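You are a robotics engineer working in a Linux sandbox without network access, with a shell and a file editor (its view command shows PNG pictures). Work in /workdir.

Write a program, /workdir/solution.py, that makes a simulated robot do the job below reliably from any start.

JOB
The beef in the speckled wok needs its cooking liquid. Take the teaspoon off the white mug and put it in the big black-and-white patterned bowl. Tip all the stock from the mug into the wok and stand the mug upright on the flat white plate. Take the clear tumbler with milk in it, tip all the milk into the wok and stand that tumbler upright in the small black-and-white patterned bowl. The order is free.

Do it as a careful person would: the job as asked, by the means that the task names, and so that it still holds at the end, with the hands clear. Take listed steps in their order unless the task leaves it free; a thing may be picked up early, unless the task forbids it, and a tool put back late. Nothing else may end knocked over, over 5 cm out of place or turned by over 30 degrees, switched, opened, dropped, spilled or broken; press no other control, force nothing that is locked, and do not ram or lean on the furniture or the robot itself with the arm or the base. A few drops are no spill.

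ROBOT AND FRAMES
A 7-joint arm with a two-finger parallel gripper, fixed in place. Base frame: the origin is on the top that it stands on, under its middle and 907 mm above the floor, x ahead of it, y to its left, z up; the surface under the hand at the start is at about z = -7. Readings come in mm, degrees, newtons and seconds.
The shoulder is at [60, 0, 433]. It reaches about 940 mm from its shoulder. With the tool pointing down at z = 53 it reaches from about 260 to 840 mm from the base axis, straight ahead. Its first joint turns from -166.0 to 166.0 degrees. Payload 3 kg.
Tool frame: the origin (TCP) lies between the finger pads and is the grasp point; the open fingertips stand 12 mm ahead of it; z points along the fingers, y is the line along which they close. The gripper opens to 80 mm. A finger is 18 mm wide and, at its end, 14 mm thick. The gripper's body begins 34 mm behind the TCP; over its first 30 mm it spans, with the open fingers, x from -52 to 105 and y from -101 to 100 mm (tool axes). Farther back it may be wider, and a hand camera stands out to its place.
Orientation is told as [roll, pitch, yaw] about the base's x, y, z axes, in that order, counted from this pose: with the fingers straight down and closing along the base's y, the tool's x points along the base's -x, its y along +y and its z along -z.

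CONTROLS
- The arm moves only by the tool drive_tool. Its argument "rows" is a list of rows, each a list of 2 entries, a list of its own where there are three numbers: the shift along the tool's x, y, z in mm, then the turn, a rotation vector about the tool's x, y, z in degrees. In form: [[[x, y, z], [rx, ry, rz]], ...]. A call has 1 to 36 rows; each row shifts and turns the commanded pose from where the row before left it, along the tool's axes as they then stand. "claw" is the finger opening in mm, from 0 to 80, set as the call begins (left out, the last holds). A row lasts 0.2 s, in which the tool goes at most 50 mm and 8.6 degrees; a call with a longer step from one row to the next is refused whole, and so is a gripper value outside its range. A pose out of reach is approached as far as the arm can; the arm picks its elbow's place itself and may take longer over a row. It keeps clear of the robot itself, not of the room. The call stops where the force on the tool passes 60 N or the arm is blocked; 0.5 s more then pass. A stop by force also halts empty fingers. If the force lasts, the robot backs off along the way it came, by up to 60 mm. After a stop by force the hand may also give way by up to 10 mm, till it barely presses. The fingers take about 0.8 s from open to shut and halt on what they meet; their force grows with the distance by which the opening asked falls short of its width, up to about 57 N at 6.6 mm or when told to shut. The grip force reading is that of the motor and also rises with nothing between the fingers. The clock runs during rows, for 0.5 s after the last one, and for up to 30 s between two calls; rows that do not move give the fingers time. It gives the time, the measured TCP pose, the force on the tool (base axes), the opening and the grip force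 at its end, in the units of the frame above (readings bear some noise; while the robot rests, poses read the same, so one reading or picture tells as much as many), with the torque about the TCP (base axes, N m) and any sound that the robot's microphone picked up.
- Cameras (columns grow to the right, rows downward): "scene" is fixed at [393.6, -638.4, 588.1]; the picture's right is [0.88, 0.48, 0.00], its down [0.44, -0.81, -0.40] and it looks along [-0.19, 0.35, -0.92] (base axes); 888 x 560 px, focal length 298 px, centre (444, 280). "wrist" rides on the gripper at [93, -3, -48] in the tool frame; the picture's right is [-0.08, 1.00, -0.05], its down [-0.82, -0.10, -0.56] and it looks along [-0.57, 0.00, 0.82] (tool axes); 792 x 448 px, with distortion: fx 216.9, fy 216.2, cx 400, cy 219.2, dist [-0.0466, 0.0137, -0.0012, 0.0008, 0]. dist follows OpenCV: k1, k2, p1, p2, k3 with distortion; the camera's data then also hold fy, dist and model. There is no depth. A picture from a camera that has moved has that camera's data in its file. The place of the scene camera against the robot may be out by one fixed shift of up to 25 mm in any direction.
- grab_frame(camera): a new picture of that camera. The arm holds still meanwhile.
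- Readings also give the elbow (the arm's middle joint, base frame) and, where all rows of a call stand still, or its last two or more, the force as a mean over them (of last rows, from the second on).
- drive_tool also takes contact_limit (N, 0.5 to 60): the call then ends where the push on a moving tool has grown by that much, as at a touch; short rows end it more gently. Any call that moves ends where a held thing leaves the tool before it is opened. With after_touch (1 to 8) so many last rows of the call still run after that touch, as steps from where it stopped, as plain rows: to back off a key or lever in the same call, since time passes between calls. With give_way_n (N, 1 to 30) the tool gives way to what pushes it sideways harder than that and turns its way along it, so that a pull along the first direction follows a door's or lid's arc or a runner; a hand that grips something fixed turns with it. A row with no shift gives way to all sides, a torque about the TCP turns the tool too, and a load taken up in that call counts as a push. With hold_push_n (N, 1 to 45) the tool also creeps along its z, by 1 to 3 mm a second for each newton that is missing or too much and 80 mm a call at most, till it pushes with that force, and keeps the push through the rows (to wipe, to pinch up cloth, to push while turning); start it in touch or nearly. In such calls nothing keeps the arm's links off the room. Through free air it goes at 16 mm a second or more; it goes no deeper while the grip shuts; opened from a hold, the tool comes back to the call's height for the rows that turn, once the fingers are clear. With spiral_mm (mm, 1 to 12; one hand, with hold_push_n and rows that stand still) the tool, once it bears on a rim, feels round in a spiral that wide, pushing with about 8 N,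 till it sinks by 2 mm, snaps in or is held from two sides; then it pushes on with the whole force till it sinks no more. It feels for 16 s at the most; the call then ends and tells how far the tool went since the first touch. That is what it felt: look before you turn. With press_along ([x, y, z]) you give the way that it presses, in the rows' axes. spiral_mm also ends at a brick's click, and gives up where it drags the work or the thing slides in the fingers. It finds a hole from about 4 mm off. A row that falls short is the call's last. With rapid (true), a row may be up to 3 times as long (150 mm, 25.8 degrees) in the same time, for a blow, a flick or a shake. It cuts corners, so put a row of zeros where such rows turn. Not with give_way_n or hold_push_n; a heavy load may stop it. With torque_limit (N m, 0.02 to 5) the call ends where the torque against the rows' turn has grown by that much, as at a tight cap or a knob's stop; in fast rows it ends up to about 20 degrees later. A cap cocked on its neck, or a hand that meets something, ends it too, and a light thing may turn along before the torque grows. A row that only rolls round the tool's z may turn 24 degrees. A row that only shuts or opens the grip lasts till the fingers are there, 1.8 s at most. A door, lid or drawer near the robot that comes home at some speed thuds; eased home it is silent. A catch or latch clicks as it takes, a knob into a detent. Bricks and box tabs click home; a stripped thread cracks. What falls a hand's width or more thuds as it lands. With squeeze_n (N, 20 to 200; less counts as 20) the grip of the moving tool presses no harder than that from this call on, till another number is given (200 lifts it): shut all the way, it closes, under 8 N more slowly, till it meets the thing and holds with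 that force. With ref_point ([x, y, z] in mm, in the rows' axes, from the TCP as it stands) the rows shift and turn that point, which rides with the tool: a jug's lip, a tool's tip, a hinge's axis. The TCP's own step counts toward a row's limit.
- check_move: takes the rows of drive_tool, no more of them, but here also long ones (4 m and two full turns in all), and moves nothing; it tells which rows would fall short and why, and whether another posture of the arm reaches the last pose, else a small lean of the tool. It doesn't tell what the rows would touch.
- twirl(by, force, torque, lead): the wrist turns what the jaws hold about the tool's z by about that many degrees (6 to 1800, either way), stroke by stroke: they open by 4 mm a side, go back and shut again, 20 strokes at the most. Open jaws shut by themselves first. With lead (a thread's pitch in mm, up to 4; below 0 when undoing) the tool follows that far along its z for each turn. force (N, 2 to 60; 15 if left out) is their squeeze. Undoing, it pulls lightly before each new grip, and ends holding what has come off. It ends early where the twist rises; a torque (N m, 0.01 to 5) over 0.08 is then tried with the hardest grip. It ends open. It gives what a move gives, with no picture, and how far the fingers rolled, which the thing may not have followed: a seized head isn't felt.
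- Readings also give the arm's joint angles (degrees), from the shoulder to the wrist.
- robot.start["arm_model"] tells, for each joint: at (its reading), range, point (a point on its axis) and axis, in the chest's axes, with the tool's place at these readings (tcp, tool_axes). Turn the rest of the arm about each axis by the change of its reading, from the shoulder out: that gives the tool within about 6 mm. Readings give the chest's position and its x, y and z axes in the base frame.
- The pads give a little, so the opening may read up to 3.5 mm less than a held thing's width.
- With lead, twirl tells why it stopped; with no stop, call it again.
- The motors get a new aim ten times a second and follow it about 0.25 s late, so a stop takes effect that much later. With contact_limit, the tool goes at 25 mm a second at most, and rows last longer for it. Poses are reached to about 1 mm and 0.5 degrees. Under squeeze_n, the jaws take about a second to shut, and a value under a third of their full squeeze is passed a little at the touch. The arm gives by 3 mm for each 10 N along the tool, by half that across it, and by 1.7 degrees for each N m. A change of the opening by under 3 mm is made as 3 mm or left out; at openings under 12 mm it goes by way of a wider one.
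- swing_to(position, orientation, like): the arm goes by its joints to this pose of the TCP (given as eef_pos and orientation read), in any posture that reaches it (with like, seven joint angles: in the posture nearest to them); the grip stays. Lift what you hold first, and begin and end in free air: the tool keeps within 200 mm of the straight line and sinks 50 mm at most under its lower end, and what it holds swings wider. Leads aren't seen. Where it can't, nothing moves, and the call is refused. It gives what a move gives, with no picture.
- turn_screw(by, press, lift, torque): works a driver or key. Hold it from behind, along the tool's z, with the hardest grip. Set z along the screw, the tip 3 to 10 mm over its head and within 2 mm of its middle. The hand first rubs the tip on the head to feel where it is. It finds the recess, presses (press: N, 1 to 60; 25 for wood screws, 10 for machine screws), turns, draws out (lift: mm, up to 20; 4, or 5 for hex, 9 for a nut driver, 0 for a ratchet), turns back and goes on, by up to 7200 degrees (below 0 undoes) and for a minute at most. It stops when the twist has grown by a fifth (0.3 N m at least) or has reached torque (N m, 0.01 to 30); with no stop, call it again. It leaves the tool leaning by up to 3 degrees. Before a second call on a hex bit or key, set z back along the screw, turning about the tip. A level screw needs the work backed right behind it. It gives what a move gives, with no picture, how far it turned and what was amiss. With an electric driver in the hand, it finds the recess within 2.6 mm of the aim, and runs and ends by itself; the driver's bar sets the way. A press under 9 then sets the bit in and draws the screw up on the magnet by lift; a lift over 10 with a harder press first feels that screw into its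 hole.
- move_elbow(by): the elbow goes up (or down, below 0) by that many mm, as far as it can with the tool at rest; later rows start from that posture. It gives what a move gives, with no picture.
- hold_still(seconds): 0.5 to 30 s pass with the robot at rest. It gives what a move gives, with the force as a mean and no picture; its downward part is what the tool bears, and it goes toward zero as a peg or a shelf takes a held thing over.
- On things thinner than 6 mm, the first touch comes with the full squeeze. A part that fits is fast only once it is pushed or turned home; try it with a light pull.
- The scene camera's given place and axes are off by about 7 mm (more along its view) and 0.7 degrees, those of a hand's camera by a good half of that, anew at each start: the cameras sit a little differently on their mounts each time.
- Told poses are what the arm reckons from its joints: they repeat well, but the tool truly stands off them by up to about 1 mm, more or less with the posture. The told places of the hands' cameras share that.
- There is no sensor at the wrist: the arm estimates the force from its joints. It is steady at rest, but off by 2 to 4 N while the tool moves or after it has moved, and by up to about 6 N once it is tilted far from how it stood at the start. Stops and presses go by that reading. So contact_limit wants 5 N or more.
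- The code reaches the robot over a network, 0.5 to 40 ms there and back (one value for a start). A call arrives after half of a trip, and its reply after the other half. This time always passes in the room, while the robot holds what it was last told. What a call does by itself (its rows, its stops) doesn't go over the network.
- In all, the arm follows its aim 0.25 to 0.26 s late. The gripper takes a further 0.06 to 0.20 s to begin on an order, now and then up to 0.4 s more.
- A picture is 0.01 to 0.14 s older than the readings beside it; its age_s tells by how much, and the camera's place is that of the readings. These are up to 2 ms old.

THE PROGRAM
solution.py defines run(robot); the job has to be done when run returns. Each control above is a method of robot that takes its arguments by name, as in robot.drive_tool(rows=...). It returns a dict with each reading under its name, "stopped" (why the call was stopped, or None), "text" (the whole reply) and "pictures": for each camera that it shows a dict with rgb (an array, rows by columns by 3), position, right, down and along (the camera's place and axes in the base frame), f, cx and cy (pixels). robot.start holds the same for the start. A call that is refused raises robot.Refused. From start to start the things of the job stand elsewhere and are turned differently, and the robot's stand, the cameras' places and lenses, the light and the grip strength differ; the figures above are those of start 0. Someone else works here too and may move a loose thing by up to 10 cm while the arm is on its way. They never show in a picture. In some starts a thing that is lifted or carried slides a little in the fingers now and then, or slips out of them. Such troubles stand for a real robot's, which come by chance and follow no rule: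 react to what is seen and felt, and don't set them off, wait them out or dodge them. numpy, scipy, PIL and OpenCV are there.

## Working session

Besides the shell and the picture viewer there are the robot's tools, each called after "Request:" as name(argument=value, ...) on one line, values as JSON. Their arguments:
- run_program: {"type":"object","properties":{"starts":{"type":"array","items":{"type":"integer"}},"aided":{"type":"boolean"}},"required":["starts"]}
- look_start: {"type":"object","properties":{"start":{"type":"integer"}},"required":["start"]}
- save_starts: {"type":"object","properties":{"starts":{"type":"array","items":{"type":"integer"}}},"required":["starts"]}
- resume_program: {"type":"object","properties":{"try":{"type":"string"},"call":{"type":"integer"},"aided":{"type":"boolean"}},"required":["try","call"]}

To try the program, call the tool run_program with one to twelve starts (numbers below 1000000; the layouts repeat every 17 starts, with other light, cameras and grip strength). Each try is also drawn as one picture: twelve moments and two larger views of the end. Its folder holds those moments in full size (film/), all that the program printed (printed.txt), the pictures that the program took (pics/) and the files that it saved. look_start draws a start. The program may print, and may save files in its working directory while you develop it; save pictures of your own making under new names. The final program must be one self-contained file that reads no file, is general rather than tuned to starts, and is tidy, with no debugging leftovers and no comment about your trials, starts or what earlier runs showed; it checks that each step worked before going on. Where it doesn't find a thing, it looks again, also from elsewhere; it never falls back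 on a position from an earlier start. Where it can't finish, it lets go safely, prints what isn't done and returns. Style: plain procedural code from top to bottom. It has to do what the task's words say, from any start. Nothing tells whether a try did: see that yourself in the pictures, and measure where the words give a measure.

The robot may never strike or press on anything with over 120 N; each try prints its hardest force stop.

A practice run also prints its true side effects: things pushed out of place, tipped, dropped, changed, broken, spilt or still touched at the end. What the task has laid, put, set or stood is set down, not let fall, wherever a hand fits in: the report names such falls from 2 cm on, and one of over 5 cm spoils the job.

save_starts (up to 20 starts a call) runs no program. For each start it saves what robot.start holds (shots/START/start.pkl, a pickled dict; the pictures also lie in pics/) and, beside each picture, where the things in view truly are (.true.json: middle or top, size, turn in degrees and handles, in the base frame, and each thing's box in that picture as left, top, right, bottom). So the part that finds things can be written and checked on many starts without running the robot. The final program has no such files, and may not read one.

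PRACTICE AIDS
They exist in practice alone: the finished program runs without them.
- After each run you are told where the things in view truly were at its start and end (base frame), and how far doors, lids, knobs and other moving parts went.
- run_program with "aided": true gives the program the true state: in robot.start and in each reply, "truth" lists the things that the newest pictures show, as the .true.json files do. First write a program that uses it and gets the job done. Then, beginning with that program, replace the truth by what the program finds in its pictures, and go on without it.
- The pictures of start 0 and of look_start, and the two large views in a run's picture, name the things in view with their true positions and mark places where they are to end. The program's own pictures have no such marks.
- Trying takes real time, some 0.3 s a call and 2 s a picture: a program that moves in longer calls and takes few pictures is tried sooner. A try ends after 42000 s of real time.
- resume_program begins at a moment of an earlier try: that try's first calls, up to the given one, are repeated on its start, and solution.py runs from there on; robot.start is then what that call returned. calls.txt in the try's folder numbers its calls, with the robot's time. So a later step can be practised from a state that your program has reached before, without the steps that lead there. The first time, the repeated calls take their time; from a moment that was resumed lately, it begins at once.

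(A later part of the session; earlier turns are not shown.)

```bash
cd /workdir; cat dev/src/f_job.py; cat dev/pv.py
```

```text
# ---------------------------------------------------------------- looking round

# Two rounds of places to look down from, in the hob's axes: x, y, z, direction and lean of the fingers.
LOOKOUTS = [[(250, 400, 240, -55, 33), (430, 320, 245, -45, 35), (345, 115, 230, -55, 31)],
            [(245, 60, 245, -80, 35), (470, 220, 250, -40, 36), (400, 450, 270, -45, 32), (190, 480, 260, -50, 30)]]


def lookouts(job, places):
    return [job.hob @ pose(place[:3], leaning(*place[3:])) for place in places]


def get_clear(job):
    """Calibrate the wrist camera, find out how the room lies, and draw the arm away from the hood."""
    pics = job.now["pictures"]
    job.camera = np.linalg.inv(tool_pose(job.now)) @ camera_pose(pics["wrist"])
    job.camera_shift = camera_shift(calibrated(job, pics["wrist"]))
    job.hob_pics = [calibrated(job, pics["wrist"]), pics["scene"]]
    job.hob = find_hob(job, job.hob_pics)
    swing_straight(job, way_out(job))


def survey(job):
    """Find the vessels and the height of the counter, from more places if one of them does not show."""
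    job.rims = {name: rim for name, rim in job.rims.items() if name in job.settled}
    job.worked_on, job.posts = set(), STAND + [(placed(job.hob, [400, 200, 130]), 420)]
    pics = []
    for places in LOOKOUTS:
        path = lookouts(job, places)
        begin_best(job, [path])
        pics.append(look(job))
        for place in path[1:]:
            move(job, [place], 45)
            pics.append(look(job))
        job.hob = find_hob(job, job.hob_pics + pics)
        for name, kind in VESSELS.items():
            if name not in job.rims:
                find_rim(job, name, pics, placed(job.hob, [370, 220, kind.height]), 480, rise=6)
        if len(job.rims) == len(VESSELS):
            break
    else:
        raise Trouble("I cannot find the " + " or the ".join(VESSELS.keys() - job.rims.keys()))
    job.counter = job.hob[2, 3] = np.median([rim.centre[2] - VESSELS[name].height for name, rim in job.rims.items()])
    for name, rim in job.rims.items():
        rim.centre[2] = (rim.centre[2] + rim_height(job, name, rim.centre)) / 2
    turns = np.arange(0, 360, 4)
    job.handle = turns[match(pics, handle_outline(), spread_around(job.rims["mug"].centre, 0, 1, turns), 1.5).argmax()]
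    job.surveys.append(pics)
    job.posts = STAND


def on_stand(job, name, place):
    stand = job.rims[CUPS[name].stand]
    return length((place - stand.centre)[:2]) < 0.4 * stand.radius


def rim_height(job, name, place):
    """How high the rim of a vessel lies when it stands at a place."""
    floor = job.counter
    if name in CUPS and on_stand(job, name, place):
        floor = job.rims[CUPS[name].stand].centre[2] - CUPS[name].sunk
    return floor + VESSELS[name].height * job.rims[name].radius / VESSELS[name].radius


def outward(job, point):
    return bearing(point - job.arm.points[0])


def palm_height(lean):
    """How far the lower edge of the palm lies over the TCP."""
    return heading(lean) @ [34, -21, 0]


def viewpoint(grip):
    """Where the camera has a clear view of what is to be gripped."""
    return raised(grip @ pose([-15, 0, -55]), 25)


def holding(job):
    return job.now["opening"] > 1.2 and job.now["gripper_force"] > 8


def pick_up(job, name, place, grip, lifted):
    """Shut the fingers on a thing at a place and lift it a little; grip is the tool's pose in the thing's axes."""
    set_claw(job, 0)
    job.load = SimpleNamespace(name=name, origin=place, grip=grip, first_grip=grip)
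    if holding(job):
        move(job, [lifted], 8)
    if not holding(job):
        raise Trouble(f"the {name} is not in the fingers")


def release(job):
    set_claw(job, min(job.now["opening"] + (20 if job.load.name in CUPS else 8), 80))
    job.load = None


# ---------------------------------------------------------------- the teaspoon

def spoon_on_mug(job, pic):
    """The pose of the spoon if it lies across the mug."""
    frames = spread_around(job.rims["mug"].centre, 30, 5, range(0, 360, 6))
    spoon, _, score = search(job, [pic], spoon_outline(), frames, [4, 3, 0, 0, 0, 4, 2], 5)
    TRACE("spoon", spoon[:3, 3], int(bearing(spoon[:3, 0])), "%.2f" % score)
    return spoon if score > 0.45 else None


def spoon_in_bowl(job, pic):
    level = spread_around(np.r_[job.rims["big bowl"].centre[:2], job.counter + 22], 30, 5, range(0, 360, 6))
    frames = np.vstack([level @ pose(axes=turn(Y, pitch)) for pitch in (-14, 0, 14)])
    _, _, score = search(job, [pic], spoon_outline(), frames, [4, 3, 5, 0, 6, 4, 0], 5)
    TRACE("laid", "%.2f" % score)
    return score > 0.38


def fallen_spoon(job):
    """The pose of the spoon flat on the counter or propped on the mug, where the first survey showed no such shape."""
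    spots = spread_around(placed(job.hob, [430, 170, 8]), 300, 9, range(0, 360, 10))
    spots = spots[length((spots[:, :3, 3] - job.arm.points[0])[:, :2]) < REACH]
    for name in job.rims.keys() - {"plate"}:
        spots = spots[length((spots[:, :3, 3] - job.rims[name].centre)[:, :2]) > 20 + 0.6 * job.rims[name].radius]
    frames = [spots, spots @ pose(axes=turn(X, 180))]
    if "mug" not in job.emptied:
        spots = spread_around(np.r_[job.rims["mug"].centre[:2], job.counter], 90, 9, range(0, 360, 15))
        frames += [spots @ pose(UP * 70 * heading(pitch)[1], turn(Y, -pitch) @ turn(X, roll))
                   for pitch, roll in product((50, 60, 70, 80), range(0, 360, 60))]
    frames, shape = np.vstack(frames) @ pose(-6 * UP), spoon_outline()

    def gain(poses, blur):
        first, last = (match(job.surveys[number], shape[::2], poses, blur) for number in (0, -1))
        return last - np.maximum(first, 0.15)

    fits = np.array([fit(job, job.surveys[-1], shape, frame, [4, 4, 2, 12, 3, 4, 2])[0]
                     for frame in frames[np.argsort(-gain(frames, 3))[:20]]])
    gains = gain(fits, 1.2)
    TRACE("fallen", fits[gains.argmax()][:3, 3], int(bearing(fits[gains.argmax()][:3, 0])), -np.sort(-100 * gains).astype(int))
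    if gains.max() < 0.31:
        raise Trouble("the teaspoon is not to be seen")
    return fits[gains.argmax()]


def take_spoon_off_mug(job):
    """Grip the spoon across its bowl and lift it; False if it does not lie on the mug."""
    job.worked_on = {"mug"}
    for _ in range(4):
        centre = job.rims["mug"].centre
        begin_best(job, [[viewpoint(pose(centre, leaning(outward(job, centre) + by, 35)))] for by in (-20, 0, 20)])
        pic = look(job)
        job.surveys[-1].append(pic)
        drift_of(job, "mug", pic)
        spoon = spoon_on_mug(job, pic)
        if spoon is None:
            return False
        grips = [pose([-48, 0, 10.5], leaning(0, lean)) for lean in (45, 37, 28)]
        paths = [[raised(spoon @ grip, by) for by in (45, 0, 75)] for grip in grips]
        grip = grips[begin_best(job, paths, [0, 10, 24])]
        pic = look(job)
        spoon = spoon_on_mug(job, pic) if drift_of(job, "mug", pic) < 10 else None
        if spoon is None:
            continue
        if drive(job, [spoon @ grip], claw=50, contact_limit=8) and drift_of(job, "mug", look(job)) < 5:
            pick_up(job, "teaspoon", spoon, grip, raised(spoon @ grip, 25))
            move(job, [raised(spoon @ grip, 75)], 20)
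            return True
        move(job, [raised(spoon @ grip, 60)], 15)
    raise Trouble("I cannot get hold of the teaspoon")


def take_fallen_spoon(job, spoon, flat):
    """Grip a propped spoon by its top, and a flat one wherever there is room; the pads turn its stem into line."""
    job.worked_on, wok = {"plate"}, job.rims["wok"]
    paths, in_line, costs = [], [], []
    for along, way, skew, lean in grid([-47, -8, 15, 45] if flat else [60], bearing(spoon[:3, 0]) + np.array([0, 180]),
                                       range(-60, 61, 20), [0, 14, 28, 42]):
        if along < -20 and abs(skew) > 20:
            continue
        point = placed(spoon, X * along)
        if flat:
            point[2] = job.counter + 16
        grip, turned = pose(point, leaning(way + skew, lean)), pose(point, turn(UP, skew * flat)) @ pose(-point) @ spoon
        under_wok = max(wok.radius + 15 - length((placed(turned, SPOON * X) - wok.centre)[:, :2]).min(), 0)
        away = pose(heading(bearing(point - wok.centre)) * under_wok) @ grip
        trailing = max((point - spoon[:3, 3]) @ heading(way), 0)
        paths.append([raised(grip, 100), grip, raised(away, 20), raised(away, 125)])
        in_line.append(turned)
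        costs.append((abs(skew) + abs(along) + under_wok) / 6 + trailing / 2 + job.random.uniform(0, 6))
    set_claw(job, 66)
    number = begin_best(job, paths, costs, needed=-10)
    _, grip, away, lifted = paths[number]
    drive(job, [raised(grip, -10 * flat)], 4, contact_limit=6)
    tool = raised(tool_pose(job.now), 1)
    if tool[2, 3] > grip[2, 3] + 20:
        raise Trouble("the hand does not get down to the teaspoon")
    move(job, [tool])
    pick_up(job, "teaspoon", in_line[number], np.linalg.inv(in_line[number]) @ tool, away)
    move(job, [lifted], 15)


def laying_path(job, direction, lean, back):
    """Tool poses that lower the spoon into the big bowl as far as the palm and the round bottom allow."""
    bowl = job.rims["big bowl"]
    ends = placed(pose(axes=leaning(0, lean)) @ np.linalg.inv(job.load.grip), [[-70, 0, 6], [-47, 0, 0], [70, 0, -2]])
    floors = job.counter + 80 * np.abs(ends[:, 0] / bowl.radius - back) ** 3
    rise = max((floors - ends[:, 2]).max() - bowl.centre[2], 5 - palm_height(lean))
    place = bowl.centre - heading(direction) * back * bowl.radius
    tool = pose(place + UP * rise, leaning(direction, lean))
    return [pose(place + UP * (75 + 50 * np.round(max(rise, 0) / 50)), leaning(direction, 38)), raised(tool, 35), tool]


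def move_spoon(job):
    job.mug_is_free = False
    if not take_spoon_off_mug(job):
        job.mug_is_free = True
        spoon = fallen_spoon(job)
        job.mug_is_free = flat = spoon[2, 0] < 0.5
        take_fallen_spoon(job, spoon, flat)
    job.worked_on = {"big bowl"}
    for _ in range(4):
        options = grid(outward(job, job.rims["big bowl"].centre) + np.arange(-40, 61, 20), range(11, 45, 3),
                       np.linspace(0.63, -0.42, 6))
        paths = np.array([laying_path(job, *option) for option in options])
        heights = (paths[:, -1] @ np.linalg.inv(job.load.grip))[:, 2, 3]
        option = options[begin_best(job, paths, 4 * (heights - heights.min()))]
        if drift_of(job, "big bowl", look(job)) < 15:
            break
    above, near, lay = laying_path(job, *option)
    if drive(job, [near, raised(lay, 15)], 20, 5):
        drive(job, [lay], 3, contact_limit=6)
    release(job)
    job.mug_is_free = True
    move(job, [near, above], 20)
    if not spoon_in_bowl(job, look(job)):
        raise Trouble("the teaspoon does not show in the big bowl")


# ---------------------------------------------------------------- the cups

# A cup is tipped over a point of its rim well round from the pinch, so that its weight hardly twists it in the pads.
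LIP_FROM_PINCH = 145
# Stages of pouring: the cup's tilt, the height of its lip over the wok's rim, and the way that it tips, in the hob's
# axes, when it is pinched on the left and on the right.
POURING = [(0, 123, -145, -115), (55, 93, -193, -149), (75, 72, -182, -155), (95, 58, -150, -165),
           (110, 60, -142, -168), (135, 95, -143, -172)]
EMPTYING_TILT = 102  # leaves only drops
DRAINING_TILT = 130  # lets these run off, too


def pouring_poses(job, name, grip):
    """Poses of a cup that tip it over the wok."""
    side = np.sign(grip[1, 3])
    mouths = bearing(job.hob[:3, 0]) + np.array(POURING)[:, 2 if side > 0 else 3]
    spot = job.rims["wok"].centre - heading(mouths[-1]) * 25 + job.hob[:3, 1] * 15
    from_lip = pose(-X * job.rims[name].radius, turn(UP, side * (LIP_FROM_PINCH - 90)))
    return np.array([pose(spot + UP * height, turn(UP, mouth) @ turn(Y, tilt)) @ from_lip
                     for (tilt, height, *_), mouth in zip(POURING, mouths)])


def at_carrying_height(job, cup):
    return raised(cup, job.rims["wok"].centre[2] + POURING[0][1] - cup[2, 3])


def take_cup(job, name):
    """Pinch a cup's rim in a way that also lets it be poured, and lift it."""
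    job.worked_on = {name}
    flare = np.degrees((VESSELS[name].radius - CUPS[name].foot) / VESSELS[name].height)
    for _ in range(4):
        rim = job.rims[name]
        options, paths, costs = [], [], []
        for side, by, lean in product((1, -1), (-40, -20, 0, 20), (25, 35)):
            direction = outward(job, rim.centre) + by
            if name == "mug" and abs(wrap(direction + 90 * side - job.handle)) < 50:
                continue
            cup = pose(rim.centre, turn(UP, direction))
            grip = pose([0, side * (rim.radius - 4), 5 - palm_height(lean)], turn(X, -side * flare) @ leaning(0, lean))
            carried = [cup, at_carrying_height(job, cup), *pouring_poses(job, name, grip)[:name not in job.emptied]]
            options.append((direction, grip))
            paths.append([viewpoint(cup @ grip), *carried @ grip])
            costs.append(2.5 * (lean - 25) + 20 * (side < 0))
        direction, grip = options[begin_best(job, paths, costs)]
        if drift_of(job, name, look(job)) > 15:
            continue
        cup = pose(job.rims[name].centre, turn(UP, direction))
        move(job, [raised(cup @ grip, 24 - grip[2, 3])], 15, claw=32)
        if drive(job, [cup @ grip], contact_limit=8) and find_rim(job, name, [look(job)], cup[:3, 3], 0):
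            if length(job.rims[name].centre - cup[:3, 3]) < 5:
                pick_up(job, name, cup, grip, raised(cup @ grip, 25))
                look_at_load(job, must_be_firm=True)
                return
        move(job, [raised(cup @ grip, 45), viewpoint(cup @ grip)], 15)
    raise Trouble(f"I cannot get hold of the {name}")


def look_at_load(job, must_be_firm=False):
    """Note how the cup sits in the fingers now, and give a picture without the part that the cup hides."""
    name, pic = job.load.name, look(job)
    pivot = pose(job.load.grip[:3, 3])
    cup = pic["tool"] @ np.linalg.inv(job.load.grip)
    shape = cup_outline(name, placed(np.linalg.inv(cup), pic["position"]))
    shape[:, :3] -= pivot[:3, 3]
    frames = varied(cup @ pivot, grid([0], [0], range(-30, 7, 2), [0], range(-36, 37, 3), [0], [0]))
    frame, _, score = search(job, [pic], shape, frames, [3, 1, 3, 2, 5, 0, 1])
    TRACE("in hand", "%.2f" % score, (np.linalg.inv(cup @ pivot) @ frame)[:3, 3], Rotation.from_matrix((np.linalg.inv(cup) @ frame)[:3, :3]).as_rotvec(degrees=True)[:2])
    if not holding(job):
        raise Trouble(f"the {name} is not in the fingers")
    if score > 0.35:
        cup = frame @ np.linalg.inv(pivot)
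        job.load.grip = np.linalg.inv(cup) @ pic["tool"]
    if must_be_firm and (score <= 0.35 or job.load.grip[2, 3] > job.load.first_grip[2, 3] + 7):
        raise Trouble(f"the {name} has slid in the fingers")
    ring = heading(np.arange(0, 360, 20)) * (job.rims[name].radius + 3)
    corners = project(pic, placed(cup, np.vstack([ring, ring - UP * VESSELS[name].height])))[0]
    cv2.fillConvexPoly(pic["clear"], cv2.convexHull(corners.astype(np.int32)), 0)
    return pic


def levelled_load(job):
    """The pose of what is held when it is brought level and to the height at which it clears all vessels."""
    thing = tool_pose(job.now) @ np.linalg.inv(job.load.grip)
    return at_carrying_height(job, pose(thing[:3, 3], turn(UP, bearing(thing[:3, 1]) - 90)))


def tip(job, stages, shift, angle):
    """Take the cup through poses over the wok, as much higher as the hand needs."""
    rises = np.arange(0, 91, 15)
    paths = [raised(stages, rise) @ job.load.grip for rise in rises]
    number, least = easiest(job, paths, 1.2 * rises)
    TRACE("best", number, "of", len(paths), "ease", int(least), "cost", rises[number], None)
    if least < LEAST_EASE:
        raise Trouble("the arm has no room over the wok")
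    move(job, paths[number], shift, angle)


def pour(job, name):
    move(job, [levelled_load(job) @ job.load.grip], 20, 5)
    for _ in range(4):
        tip(job, pouring_poses(job, name, job.load.grip)[:1], 35, 7)
        if drift_of(job, "wok", look_at_load(job, must_be_firm=True)) < 15:
            break
    stages, elbow = pouring_poses(job, name, job.load.grip), job.now["elbow"][2]
    set_elbow(job, job.now["chest position"][2] + 20)
    tip(job, stages[:2], 25, 6)
    look_at_load(job)
    for rest in (stages[2:-1], stages[-1:], stages[-1:]):
        tip(job, rest, 12, 3.5)
        job.now = job.robot.hold_still(seconds=2)
        look_at_load(job)
        tilt = tilt_of(tool_pose(job.now) @ np.linalg.inv(job.load.grip))
        if tilt > EMPTYING_TILT:
            job.emptied.add(name)
        if tilt > DRAINING_TILT:
            break
    tip(job, stages[[4, 2, 0]], 35, 8)
    set_elbow(job, elbow)
    if name not in job.emptied:
        raise Trouble(f"the {name} does not tip far enough")


def resting_pose(job, name, direction, short):
    """The pose of a cup on its stand, by short nearer to the robot than the middle."""
    centre = job.rims[CUPS[name].stand].centre
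    place = np.r_[centre[:2], rim_height(job, name, centre)] - short * heading(outward(job, centre))
    return pose(place, turn(UP, direction))


def stands_straight(job, name):
    """Whether a cup's rim was seen where it lies when the cup is upright on its stand."""
    places = np.array([resting_pose(job, name, 0, short)[:2, 3] for short in CUPS[name].shorts])
    return length(places - job.rims[name].centre[:2]).min() < 0.13 * job.rims[CUPS[name].stand].radius


def stand_cup(job, name):
    stand, sunk, shorts, _ = CUPS[name]
    job.worked_on = {name, stand}
    move(job, [levelled_load(job) @ job.load.grip], 20, 5)
    for _ in range(4):
        options = grid(outward(job, job.rims[stand].centre) + np.arange(-90, 31, 15), shorts)
        aside = pose([-45, -0.5 * job.load.grip[1, 3], 0])
        paths = [[at_carrying_height(job, cup) @ aside, raised(cup, sunk + 25), raised(cup, -5)] @ job.load.grip
                 for cup in [resting_pose(job, name, *option) for option in options]]
        option = options[begin_best(job, paths, options[:, 1] ** 2 / 10)]
        if drift_of(job, stand, look_at_load(job)) < 15:
            break
    move(job, [raised(resting_pose(job, name, *option), by) for by in (sunk + 25, 20)] @ job.load.grip, 20)
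    if drift_of(job, stand, look_at_load(job)) > 15:
        raise Trouble(f"the {stand} has been moved")
    rest = resting_pose(job, name, *option) @ job.load.grip
    if tool_pose(job.now)[2, 3] > rest[2, 3] + 9:
        move(job, [raised(rest, 12)], 6, 3)
    if not lower_to_touch(job, 28):
        raise Trouble(f"nothing bears the {name}")
    job.rims[name].centre = (tool_pose(job.now) @ np.linalg.inv(job.load.grip))[:3, 3]
    release(job)
    move(job, [raised(rest, 45), viewpoint(rest)], 15)
    pic = look(job)
    drift_of(job, name, pic)
    find_rim(job, stand, [pic], job.rims[stand].centre, 0)
    TRACE("offset", job.rims[name].centre - resting_pose(job, name, *option)[:3, 3])


def move_cup(job, name):
    if name == "mug" and not job.mug_is_free:
        raise Trouble("the teaspoon still lies on the mug")
    if name not in job.emptied or not stands_straight(job, name):
        take_cup(job, name)
        if name not in job.emptied:
            pour(job, name)
        stand_cup(job, name)
    if not stands_straight(job, name):
        raise Trouble(f"the {name} does not stand straight")
    job.settled |= {name, CUPS[name].stand}


# ---------------------------------------------------------------- the whole job

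def back_off(job):
    """Put what is still held back where it came from, and draw the hand away."""
    if job.load and holding(job):
        home, level = job.load.origin, levelled_load(job)
        if length((level - home)[:2, 3]) > 20:
            drive(job, [level, at_carrying_height(job, home), raised(home, 15)] @ job.load.grip, 25, 6)
        lower_to_touch(job, 250)
    if job.load:
        release(job)
    here = tool_pose(job.now)
    drive(job, [raised(here, max(job.counter + 160 - here[2, 3], 0))], 15)


def run(robot):
    job = SimpleNamespace(
        robot=robot, arm=read_arm(robot.start), random=np.random.default_rng(0),
        now=robot.start,           # the latest readings
        camera=None,               # the wrist camera's told pose in tool axes
        camera_shift=np.zeros(3),  # how far it truly sits from there
        hob=None, hob_pics=[],     # the hob's pose, which tells how the room lies
        counter=-6,                # its height, until a survey has measured it
        surveys=[],                # the pictures of each survey
        rims={},                   # the centre and radius of each vessel's rim
        handle=None,               # the bearing of the mug's handle
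        posts=STAND,               # further upright obstacles
        task=None,                 # the thing whose turn it is
        worked_on=set(),           # vessels that the hand may come close to
        load=None,                 # what is in the fingers
        mug_is_free=False, emptied=set(), settled=set())
    failures, surveyed = dict.fromkeys(["teaspoon", *CUPS], 0), False
    with suppress(Trouble, robot.Refused):
        get_clear(job)
    while failures and min(failures.values()) < 6:
        job.task = min(failures, key=lambda name: failures[name] // 2)
        try:
            if not surveyed:
                survey(job)
                surveyed = True
            if job.task in CUPS:
                move_cup(job, job.task)
            else:
                move_spoon(job)
            del failures[job.task]
        except (Trouble, robot.Refused) as trouble:
            print(f"Trouble with the {job.task}: {trouble}.")
            TRACE("TROUBLE", trouble)
            failures[job.task] += 1
            surveyed = False
            back_off(job)
    job.worked_on = set()
    with suppress(Trouble, robot.Refused):
        begin_best(job, [[place] for place in lookouts(job, LOOKOUTS[0])])
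    for name in failures:
        if name in CUPS.keys() - job.emptied:
            print(f"Not done: the {name} is not emptied into the wok.")
        print(f"Not done: the {name} is not set down at the {CUPS[name].stand if name in CUPS else 'big bowl'}.")
from common import *
ims=[]
for a in sys.argv[1:]:
    f,idx=a.split(':');r,s=f.split('/');F=sorted(glob.glob(f'/workdir/runs/{int(r):03d}_start{s}/pics/*_wrist.png'))[1:]
    for i in idx.split(','): ims.append(label(cv2.resize(cv2.imread(F[int(i)])[:,:,::-1],(528,299),interpolation=cv2.INTER_AREA),f'{s}-{int(i)%len(F)}'))
sheet(ims,3)
```

```bash
cd /workdir; ls runs/041_start116 runs/041_start116/film; ls runs/041_start116/pics/*.png | xargs -n1 basename | tr '\n' ' '; tail -n +150 runs/041_start116/calls.txt | tr '\n' ';' | cut -c1-3000
```

```text
runs/041_start116:
calls.txt
film
film.png
pics
printed.txt
solution.py

runs/041_start116/film:
00_0s.png
01_24s.png
02_40s.png
03_56s.png
04_67s.png
05_89s.png
06_100s.png
07_122s.png
08_138s.png
09_165s.png
10_189s.png
11_220s.png
000_scene.png 000_wrist.png 005_wrist.png 006_wrist.png 007_wrist.png 008_wrist.png 010_wrist.png 011_wrist.png 013_wrist.png 016_wrist.png 020_wrist.png 021_wrist.png 022_wrist.png 023_wrist.png 025_wrist.png 026_wrist.png 027_wrist.png 028_wrist.png 038_wrist.png 044_wrist.png 045_wrist.png 046_wrist.png 047_wrist.png 049_wrist.png 053_wrist.png 057_wrist.png 060_wrist.png 064_wrist.png 068_wrist.png 072_wrist.png 079_wrist.png 080_wrist.png 081_wrist.png 082_wrist.png 084_wrist.png 085_wrist.png 086_wrist.png 092_wrist.png 093_wrist.png 096_wrist.png 099_wrist.png 103_wrist.png 109_wrist.png 110_wrist.png 112_wrist.png 114_wrist.png 117_wrist.png 122_wrist.png 123_wrist.png 129_wrist.png 135_wrist.png 142_wrist.png 144_wrist.png 145_wrist.png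 147_wrist.png 150_wrist.png 151_wrist.png 152_wrist.png 153_wrist.png 156_wrist.png 157_wrist.png 158_wrist.png 159_wrist.png 162_wrist.png 163_wrist.png 164_wrist.png 165_wrist.png 169_wrist.png 172_wrist.png 176_wrist.png 179_wrist.png 185_wrist.png 187_wrist.png 188_wrist.png 189_wrist.png 190_wrist.png 196_wrist.png 197_wrist.png 198_wrist.png 199_wrist.png 150 191.1 s grab_frame;151 193.5 s drive_tool;152 196.0 s hold_still;153 196.1 s grab_frame;154 201.5 s drive_tool;155 203.1 s move_elbow;156 203.8 s drive_tool;157 206.6 s drive_tool;158 206.7 s grab_frame;159 208.7 s drive_tool;160 208.7 s grab_frame;161 208.8 s grab_frame;162 208.8 s grab_frame;163 208.9 s grab_frame;164 210.3 s drive_tool;165 213.0 s drive_tool;166 214.3 s drive_tool;167 216.4 s drive_tool;168 216.5 s grab_frame;169 216.5 s grab_frame;170 216.6 s grab_frame;171 216.7 s grab_frame;172 219.6 s drive_tool;
```

```bash
cd /workdir; cat dev/src/c_move.py; cat dev/src/d_pic.py
```

```text
# ---------------------------------------------------------------- moving

def drive(job, goals, shift=35, angle=7, **options):
    """Take the tool along straight lines through poses, by at most shift and angle a row; False if stopped."""
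    rows, at = [], tool_pose(job.now)
    for goal in goals:
        count = steps_between(at, goal, shift, angle)
        twist = Rotation.from_matrix(at[:3, :3].T @ goal[:3, :3]).as_rotvec(degrees=True) / count
        for step in range(count):
            axes = at[:3, :3] @ turn(twist, step)
            rows.append([(axes.T @ (goal - at)[:3, 3] / count).tolist(), twist.tolist()])
        at = goal
    for first in range(0, len(rows), 36):
        job.now = job.robot.drive_tool(rows=rows[first:first + 36], **options)
        if job.now["stopped"]:
            return False
    return True


def move(job, goals, shift=35, angle=7, **options):
    if not drive(job, goals, shift, angle, **options):
        raise Trouble("the arm was stopped on its way")
    if length(goals[-1][:3, 3] - job.now["eef_pos"]) > 15:
        raise Trouble("the arm does not reach far enough")


def lower_to_touch(job, depth):
    """Lower the tool by at most a depth, until something bears it; a stretched arm gets there only bit by bit."""
    bottom = job.now["eef_pos"][2] - depth
    for _ in range(8):
        left = job.now["eef_pos"][2] - bottom
        if left > 2 and not drive(job, [raised(tool_pose(job.now), -left)], 2, contact_limit=6):
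            return True
    return False


def set_claw(job, opening):
    job.now = job.robot.drive_tool(rows=[STILL] * 2, claw=opening)


def set_elbow(job, height):
    if abs(height - job.now["elbow"][2]) > 10:
        job.now = job.robot.move_elbow(by=height - job.now["elbow"][2])


def swing_straight(job, end):
    """Go to a posture by turning all joints evenly; where that is refused, lead the tool along the same track."""
    joints = np.array([job.now["joint angles"]])
    track = forward(job.arm, np.linspace(joints[0], end, 12))[0]
    angles = Rotation.from_matrix(track[-1, :3, :3] @ FINGERS_DOWN).as_euler("xyz", degrees=True)
    try:
        job.now = job.robot.swing_to(position=track[-1, :3, 3].tolist(), orientation=angles.tolist(), like=end.tolist())
    except job.robot.Refused:
        if rehearse(job, track[None], joints)[0] > LEAST_EASE:
            drive(job, track[1:], 35, 8.4)
    if job.now["stopped"]:
        raise Trouble("the arm was stopped on its way")
    return np.abs(end - job.now["joint angles"]).max() < 15


def swing(job, end):
    """Go to a posture through free air."""
    for attempt in range(8):
        stops, safety = route(job, end)
        if safety > LEAST_EASE - 2 * attempt and all(swing_straight(job, stop) for stop in stops):
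            return
    raise Trouble("there is no clear way for the arm")


def merit(eases):
    return eases + 2 * np.minimum(eases, 0)


def choose(job, paths, costs):
    """The best of several paths of tool poses: its number, the posture to begin it in, and its ease."""
    known, numbers, joints = {}, [], []
    for number, path in enumerate(paths):
        key = path[0].tobytes()
        if key not in known:
            known[key] = postures(job, path[0])
        numbers += [number] * len(known[key])
        joints += list(known[key])
    if not numbers:
        return 0, None, -np.inf
    numbers, joints = np.array(numbers), np.array(joints)
    first_ease = ease(job, joints)
    keep = first_ease >= min(first_ease.max() - 15, 0)
    numbers, joints = numbers[keep], joints[keep]
    eases = np.minimum(first_ease[keep], rehearse(job, np.array(paths)[numbers], joints))
    best = np.argmax(merit(eases) - np.array(costs)[numbers] - 0.05 * length(joints - job.now["joint angles"]))
    return numbers[best], joints[best], eases[best]


def easiest(job, paths, costs):
    """The best of several paths to follow from where the arm is: its number and its ease."""
    eases = rehearse(job, np.array([[tool_pose(job.now), *path] for path in paths]),
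                     np.tile(job.now["joint angles"], (len(paths), 1)))
    number = np.argmax(merit(eases) - costs)
    return number, eases[number]


def begin_best(job, paths, costs=0, needed=LEAST_EASE):
    """Go to the beginning of the best of several paths, in a straight line if that is comfortable; give its number."""
    costs, posture = np.zeros(len(paths)) + costs, None
    number, least = easiest(job, paths, costs)
    to_beat = merit(least) - costs[number] + (30 if job.load and least > LEAST_EASE else 6)
    if to_beat < 9:
        other = choose(job, paths, costs)
        if merit(other[2]) - costs[other[0]] > to_beat:
            number, posture, least = other
    TRACE("best", number, "of", len(paths), "ease", int(least), "cost", int(costs[number]), posture)
    if least < needed:
        raise Trouble("the arm has no room for a move")
    if posture is None:
        move(job, paths[number][:1])
    else:
        swing(job, posture)
    return number


# ---------------------------------------------------------------- pictures

def project(pic, points):
    """Pixels of points, and which of them lie in the picture."""
    offset = np.asarray(points, float) - pic["position"]
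    depth = offset @ pic["along"]
    x, y = (offset @ pic[axis] / np.maximum(depth, 1e-3) for axis in ("right", "down"))
    k1, k2, p1, p2, k3 = pic.get("dist", np.zeros(5))
    squares = np.linspace(0, 6, 61)
    fold = squares[np.argmax(np.sqrt(squares) * np.polyval([k3, k2, k1, 1], squares))]  # the lens model ends here
    r2 = np.minimum(x * x + y * y, fold)
    gain = 1 + r2 * (k1 + r2 * (k2 + r2 * k3))
    u = pic["f"] * (x * gain + 2 * p1 * x * y + p2 * (r2 + 2 * x * x)) + pic["cx"] - 0.5
    v = pic.get("fy", pic["f"]) * (y * gain + p1 * (r2 + 2 * y * y) + 2 * p2 * x * y) + pic["cy"] - 0.5
    rows, columns = pic["rgb"].shape[:2]
    inside = (depth > 5) & (r2 < fold) & (u > 1) & (u < columns - 2) & (v > 1) & (v < rows - 2)
    return np.clip(np.stack([u, v], -1), -3000, 3000), inside


def sample(pic, image, points):
    """Values of an image where points appear, and which of them lie in the picture."""
    pixels, inside = project(pic, points)
    table = pixels.reshape(-1, pixels.shape[-2], 2).astype(np.float32)
    values = cv2.remap(image, table, None, cv2.INTER_LINEAR, borderMode=cv2.BORDER_REPLICATE)
    return values.reshape(inside.shape + image.shape[2:]), inside


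def brightness(pic, blur):
    """The picture in grey, where 1 is about as bright as the counter."""
    grey = cv2.GaussianBlur(pic["rgb"].astype(np.float32).mean(2), (0, 0), blur)
    return grey / np.float32(np.percentile(grey, 70))


def glare(pic):
    """Which pixels are so overexposed that no edge can show there."""
    return cv2.erode(cv2.blur(pic["rgb"], (3, 3)).min(2), np.ones((5, 5))) > 244


def camera_shift(pic):
    """How far the wrist camera sits from its told place, in tool axes, from the dark sides of the pads."""
    edge = np.vstack([grid([9], [9], np.linspace(-4, 7.5, 6)), grid([9], np.linspace(3, 7.5, 6), [9.3]),
                      grid([9], np.linspace(3, 7.5, 6), [-5.8])])
    outward = np.repeat([Y, UP, -UP], 6, 0)
    finger = np.vstack([grid([9], [11, 12.5], [-6, -2, 2, 6]), [[9, 13, -9], [9, 14.5, -12], [9, 16, -15]]])

    def pad_match(side, shifts, gap):
        shade = np.log(brightness(pic, gap) + 0.1)
        dark, around, white = (
            sample(pic, shade, placed(pic["tool"], (points + Y * pic["opening"] / 2) * [1, side, 1]
                                      - shifts[:, None]))[0]
            for points in (edge - outward * gap, edge + outward * gap, finger))
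        contrast = np.clip(around - dark, -0.5, 1.2).reshape(-1, 3, 6).mean(2)
        return (np.sqrt(np.maximum(contrast, 0)) @ [1.5, 1, 0.7] + np.minimum(white.mean(1) - dark.mean(1), 0.8)
                - 2 * dark.std(1) - 3 * white.std(1))

    best = np.zeros(3)
    for reach, step, gap in ((19.5, 1.5, 1.5), (3, 0.5, 0.9), (1, 0.2, 0.7)):
        shifts = best + grid(*[np.arange(-reach, reach + step / 2, step)] * 3)
        best = shifts[np.argmax(pad_match(-1, shifts, gap) + pad_match(1, shifts, gap))]
    return best


def hidden_by(pic, points, centres, radii):
    """Which points lie behind any of some balls."""
    rays = points - pic["position"]
    reach = length(rays)
    hidden = np.zeros(reach.shape, bool)
    for centre, radius in zip(centres - pic["position"], radii):
        nearest = np.clip(rays @ centre / reach, 0, reach)
        hidden |= centre @ centre - 2 * nearest * (rays @ centre) / reach + nearest ** 2 < radius ** 2
    return hidden


def clear_of_hand(pic):
    """Which pixels of a wrist picture show neither the fingers nor the palm."""
    half = pic["opening"] / 2
    blocks = [grid([-10, 10], side * (half + np.array(across)), along) for side in (-1, 1)
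              for across, along in (((-2, 16), (-6, 12)), ((3, 22), (-16, -6)), ((6, 31), (-40, -16)))]
    blocks += [grid([-10, 20], [y, y + 20], [-50, -35]) for y in range(-100, 100, 20)]
    clear = np.ones(pic["rgb"].shape[:2], np.uint8)
    for block in blocks:
        cv2.fillConvexPoly(clear, cv2.convexHull(project(pic, placed(pic["tool"], block))[0].astype(np.int32)), 0)
    return clear


def edge_distances(pic):
    """For 16 directions: how far each pixel is from an edge that gets brighter that way, in quarter pixels."""
    shade = brightness(pic, 1.0) * 2000
    dx, dy = cv2.Sobel(shade, -1, 1, 0), cv2.Sobel(shade, -1, 0, 1)
    slope = np.hypot(dx, dy) + 1e-3
    sharp = cv2.morphologyEx(slope, cv2.MORPH_TOPHAT, np.ones((7, 7)))
    grain = max(np.median(sharp), 25)
    edges = pic["clear"] * cv2.Canny(np.int16(dx * sharp / slope), np.int16(dy * sharp / slope),
                                     2.5 * grain, 5 * grain, L2gradient=True)
    way = np.degrees(np.arctan2(dy, dx))
    away = [np.uint8((edges == 0) | (np.abs(wrap(way - angle)) > 22)) for angle in np.arange(16) * 22.5]
    return np.uint8([np.minimum(4 * cv2.distanceTransform(mask, cv2.DIST_L2, 5), 255) for mask in away])


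def find_hob(job, pics):
    """The pose of the middle of the black hob, at whose front corner the robot stands."""
    cell, half = 6, 170
    steps = np.arange(-half, half + 1) * cell
    points = grid(steps, steps, [job.counter + 5]).reshape(len(steps), len(steps), 3)
    column = job.arm.points[0] * [1, 1, 0] + np.outer(range(130, 500, 60), UP)
    total, weight = np.zeros((2, len(steps), len(steps)), np.float32)
    for pic in pics:
        values, seen = sample(pic, brightness(pic, 0.7), points)
        for height in (60, 100):
            on_stand = points + (pic["position"] - points) * height / pic["position"][2]
            seen &= (np.abs(on_stand[..., 0] + 20) > 215) | (np.abs(on_stand[..., 1]) > 195)
        seen &= ~hidden_by(pic, points, column, [95] * len(column))
        share = seen * (4.0 * sample(pic, pic["clear"], points)[0] if "clear" in pic else 1.0)
        total += share * np.clip((0.5 - values) * 6, -0.5, 1)
        weight += share
    darkness = total / np.maximum(weight, 1)
    window = grid(*[np.arange(-64, 65) * cell] * 2, [0]).reshape(129, 129, 3)
    beyond = (np.abs(window[8:-8, 8:-8, :2]) - HOB_HALF).max(2)
    pattern = np.select([beyond < -24, beyond < 0, beyond < 24], [0.15, 1, -1]).astype(np.float32)
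    shifts = window[56:-56, 56:-56].reshape(-1, 3)
    best = (-np.inf, None)
    for axes in [turn(UP, angle) for angle in range(-90, 91)]:
        table = ((window + HOB_FROM_STAND) @ axes.T / cell + half)[..., 1::-1].astype(np.float32)
        scores = cv2.matchTemplate(cv2.remap(darkness, table, None, cv2.INTER_LINEAR), pattern, cv2.TM_CCORR)
        scores = scores.ravel() / np.abs(pattern).sum() - 0.02 * (length(shifts) / 50) ** 2
        if scores.max() > best[0]:
            best = (scores.max(), pose(axes @ (shifts[scores.argmax()] + HOB_FROM_STAND) + UP * job.counter, axes))
    return best[1]


def calibrated(job, pic):
    """A picture of the wrist camera with its true place, the tool's pose and the opening added."""
    tool = camera_pose(pic) @ np.linalg.inv(job.camera)
    pic = dict(pic, tool=tool, opening=job.now["opening"], position=pic["position"] + tool[:3, :3] @ job.camera_shift)
    pic["clear"] = clear_of_hand(pic)
    pic["edges"] = edge_distances(pic)
    pic["glare"] = glare(pic)
    return pic


def camera_pose(pic):
    axes = Rotation.from_matrix(np.array([pic["right"], pic["down"], pic["along"]]).T)
    return pose(pic["position"], axes.as_matrix())


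def look(job):
    """A new picture of the wrist camera; if it is overexposed, the best of a few."""
    pics = []
    while not pics or (len(pics) < 4 and glare(pics[-1]).mean() > 0.12):
        pics.append(job.robot.grab_frame(camera="wrist")["pictures"]["wrist"])
    TRACE("glare", [round(float(glare(pic).mean()), 2) for pic in pics])
    return calibrated(job, min(pics, key=lambda pic: glare(pic).mean()))
```

```bash
cd /workdir/dev; python pv.py 41/116:38,39,40,41,42,44,46,47,48,49,50,51
```

```text
(no output)
```

View /workdir/dev/o.png

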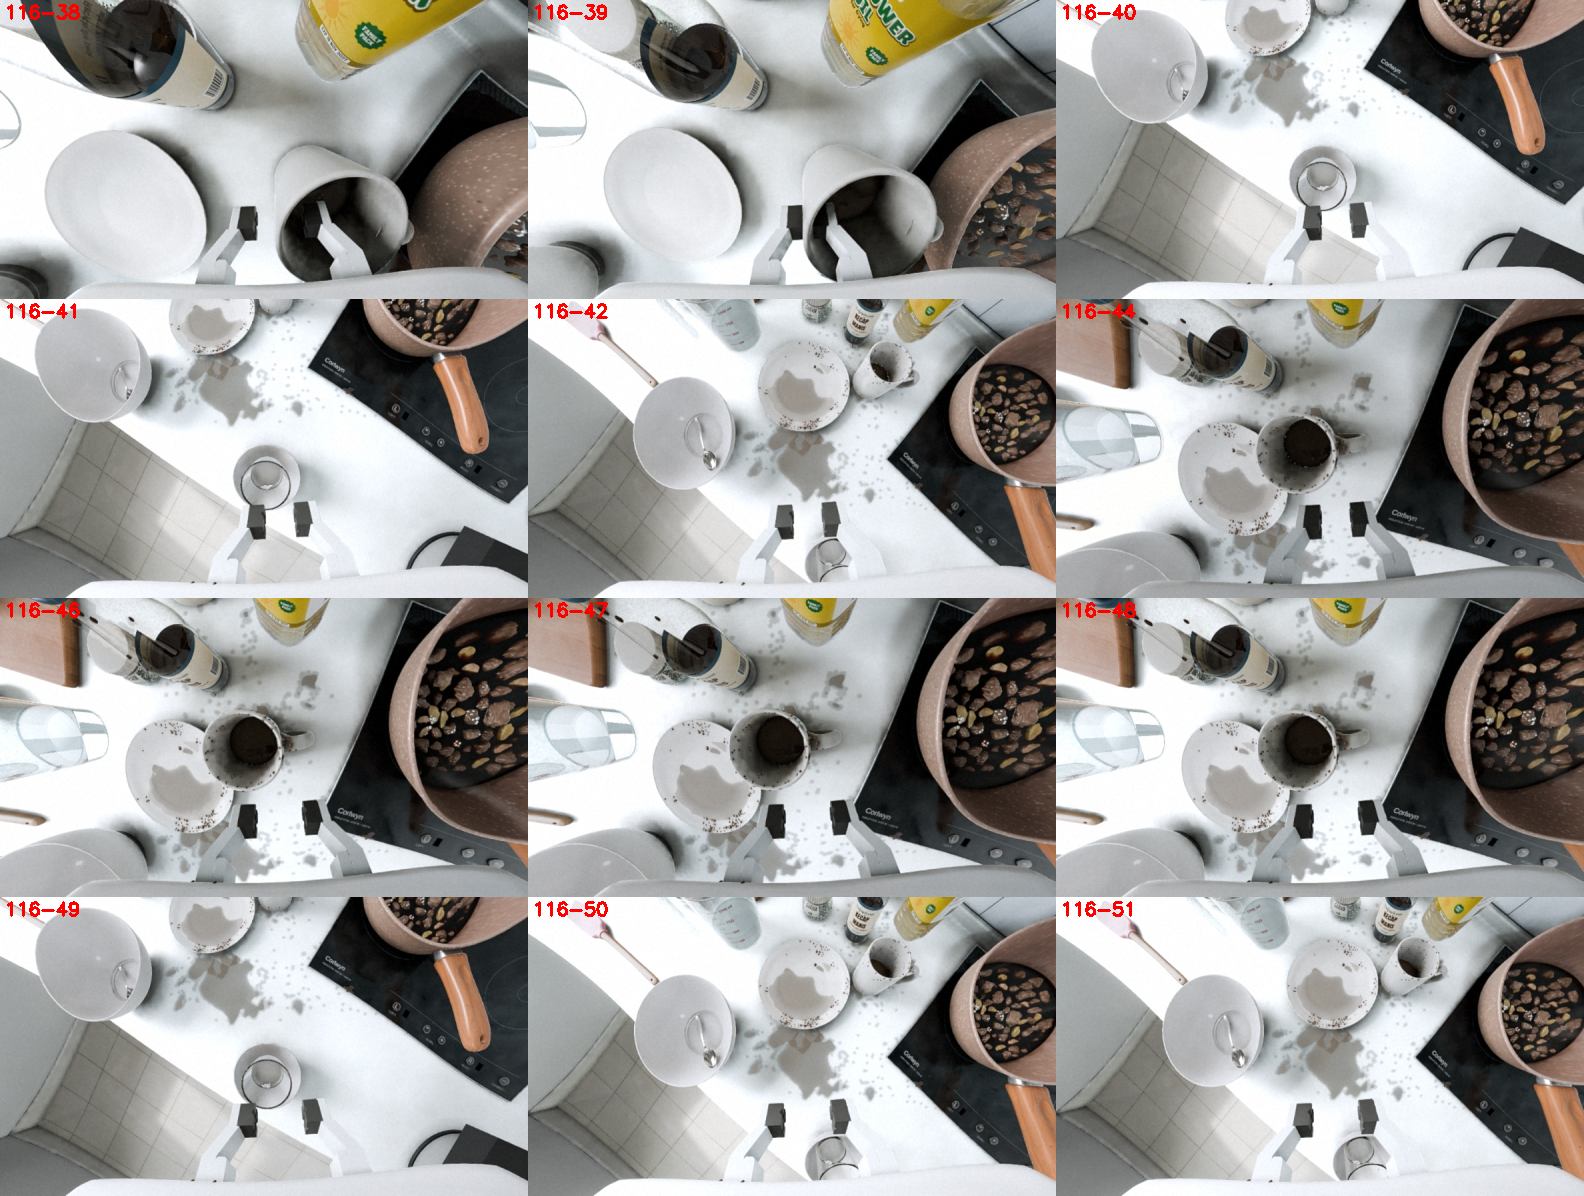

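View /workdir/runs/041_start116/film.png

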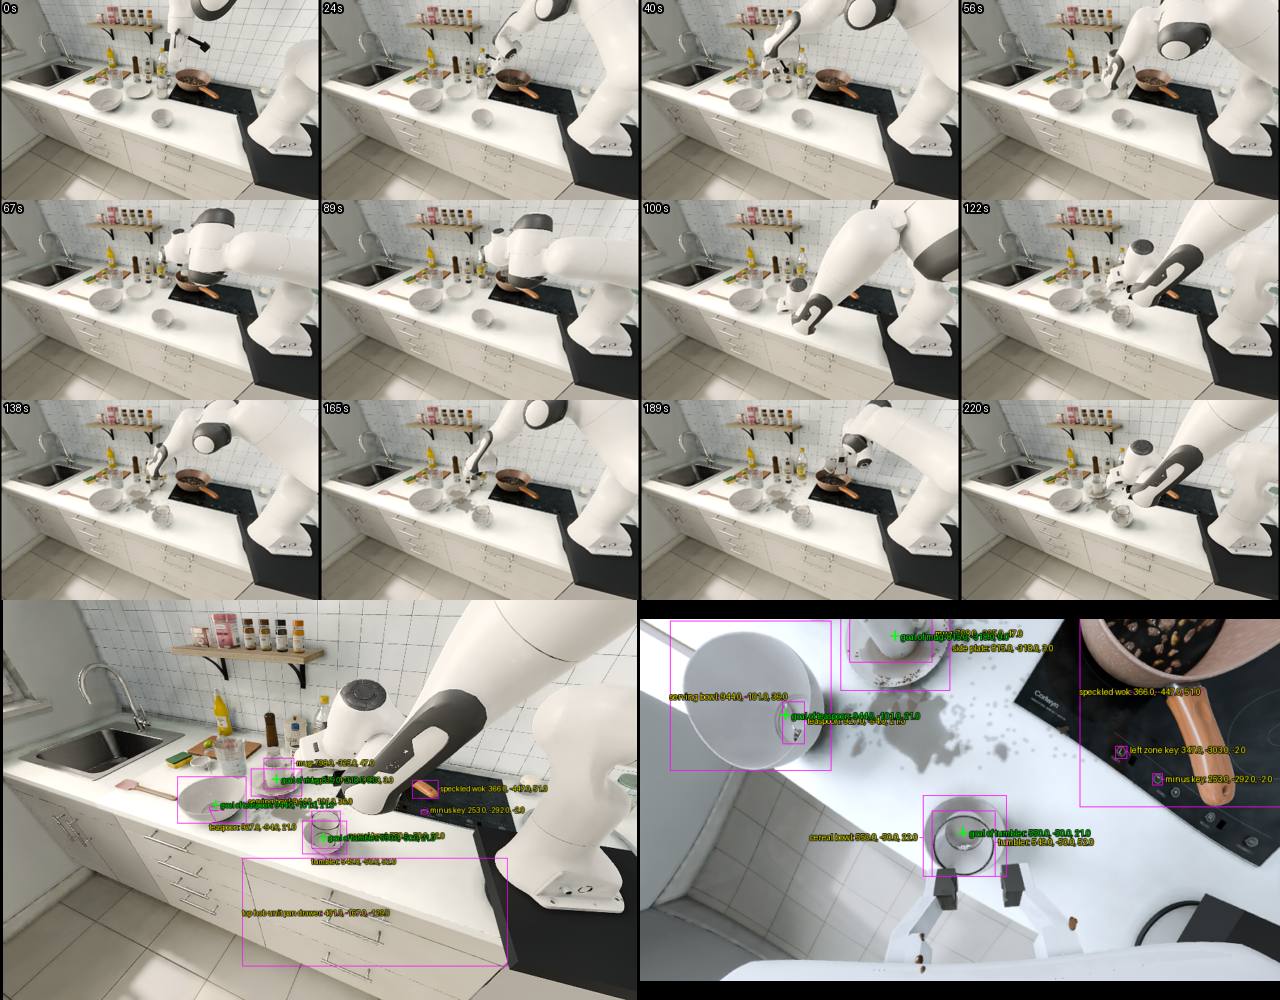

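```bash
cd /workdir/dev; cat wrap.py; cat build.sh final.sh; cat tr.py; grep -l squeeze_n ../runs/*/solution.py | head; ls
```

```text
import pickle,traceback
np.set_printoptions(precision=1,suppress=True,linewidth=200)
_L=[];_P=[];_T={}
def TRACE(*a): _L.append('    '+' '.join(str(x) for x in a))
class _Robot:
    def __init__(s,r): s.r=r;s.start=r.start;s.Refused=r.Refused;s.last={};s.note(r.start)
    def note(s,o):
        for t in o.get('truth',[]):
            _T[t['name']]=t
            if t['name'] in('teaspoon','mug','tumbler','side plate','serving bowl','cereal bowl','speckled wok'):
                v=np.array([*t['centre'],t['yaw'],t['tilt']])
                if t['name'] not in s.last or np.abs(v-s.last[t['name']]).max()>1.5: s.last[t['name']]=v;_L.append('  TRUE %s %s'%(t['name'],v.astype(int)))
    def __getattr__(s,n):
        def f(**k):
            try: o=getattr(s.r,n)(**k)
            except s.r.Refused as e: _L.append('REFUSED %s %s'%(n,e));raise
            if n=='grab_frame': _L.append('pic %d'%len(_P))
            else: _L.append('%.1f %s %s %s q%s F%s op %s/%s %s %s'%(o['time'],n[:5],' '.join('%s=%s'%(a,len(b) if a=='rows' else b) for a,b in k.items() if a not in('position','orientation','like')),np.array(o['eef_pos']),np.round(o['joint angles']).astype(int),np.array(o['wrist_force']),o['opening'],o['gripper_force'],(o['stopped'] or '')+(str(o['elbow']) if n=='move_elbow' else ''),' '.join('%s:%s'%(a,b) for a,b in o.items() if a not in s.start and a not in('stopped','text','truth') and 'mean' not in a and 'allow' not in a)))
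            s.note(o);return o
        return f
_look=look
def look(job):
    p=_look(job);_P.append({**{k:v for k,v in p.items() if k not in('edges','clear')},'truth':dict(_T)});return p
_run=run
def run(robot):
    try: _run(_Robot(robot))
    except Exception: print(traceback.format_exc()[-400:])
    open('trace.txt','w').write('\n'.join(_L)+'\n');pickle.dump((robot.start,_P,_T,0),open('log.pkl','wb'))
#!/bin/sh
cd /workdir/dev; cat src/*.py "$@" > ../solution.py; python -m py_compile ../solution.py && wc -l ../solution.py; rm -rf ../__pycache__
#!/bin/sh
cd /workdir/dev; cat src/*.py | grep -v '^ *TRACE(' > ../solution.py; wc -l ../solution.py
import sys,re,glob
# compact trace: python tr.py RUN START [from] [to]
f=glob.glob('/workdir/runs/%03d_start%s*/trace.txt'%(int(sys.argv[1]),sys.argv[2]));f=min(f,key=len)
a,b=[float(x) for x in (sys.argv[3:]+['0','9999'][len(sys.argv)-3:])];t=0;o=''
for l in open(f):
    m=re.match(r'(\d+\.\d) ',l)
    if m: t=float(m[1])
    if not a<=t<=b: continue
    l=re.sub(r' +',' ',l.strip()).replace('[ ','[');l=re.sub(r'stopped in row (\d+): the force on the tool changed.*',r'TOUCH\1',l)
    if 'swing' not in l: l=re.sub(r'q\[.*?\] ','',l)
    if 'TOUCH' not in l: l=re.sub(r'F\[.*?\] ','',l)
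    o+=('\n' if m else ' | ')+l[:150].replace('drive rows=','d').replace('contact_limit','cl')
print(o)
a.txt
base.py
build.sh
cal1000.pkl
common.py
drop.py
dropc.py
e1.py
e2.py
e3.py
e4.py
e5.py
e6.py
ed.py
fake.py
final.sh
final_v1.py
final_v2.py
hob.py
hobs.npy
ih.py
kitchen.json
lib.py
mg.py
mont.py
o.png
o1.png
pics.py
pv.py
room.py
sc0.png
sc1.png
sc2.png
sc3.png
sc4.png
shifts.npy
show.py
sp.py
sp.sh
src
src_v2
src_v3
src_v4
study.py
t1.py
t10.py
t11.py
t12.py
t13.py
t14.py
t15.py
t16.py
t17.py
t18.py
t19.py
t2.py
t20.py
t21.py
t22.py
t23.py
t24.py
t25.py
t26.py
t27.py
t28.py
t29.py
t3.py
t30.py
t31.py
t32.py
t33.py
t34.py
t4.py
t40.py
t41.py
t42.py
t43.py
t44.py
t5.py
t6.py
t7.py
t8.py
t9.py
tr.py
two.py
v1_wrap.py
wrap.py
x1.py
x2.py
x3.py
zoom.py
```

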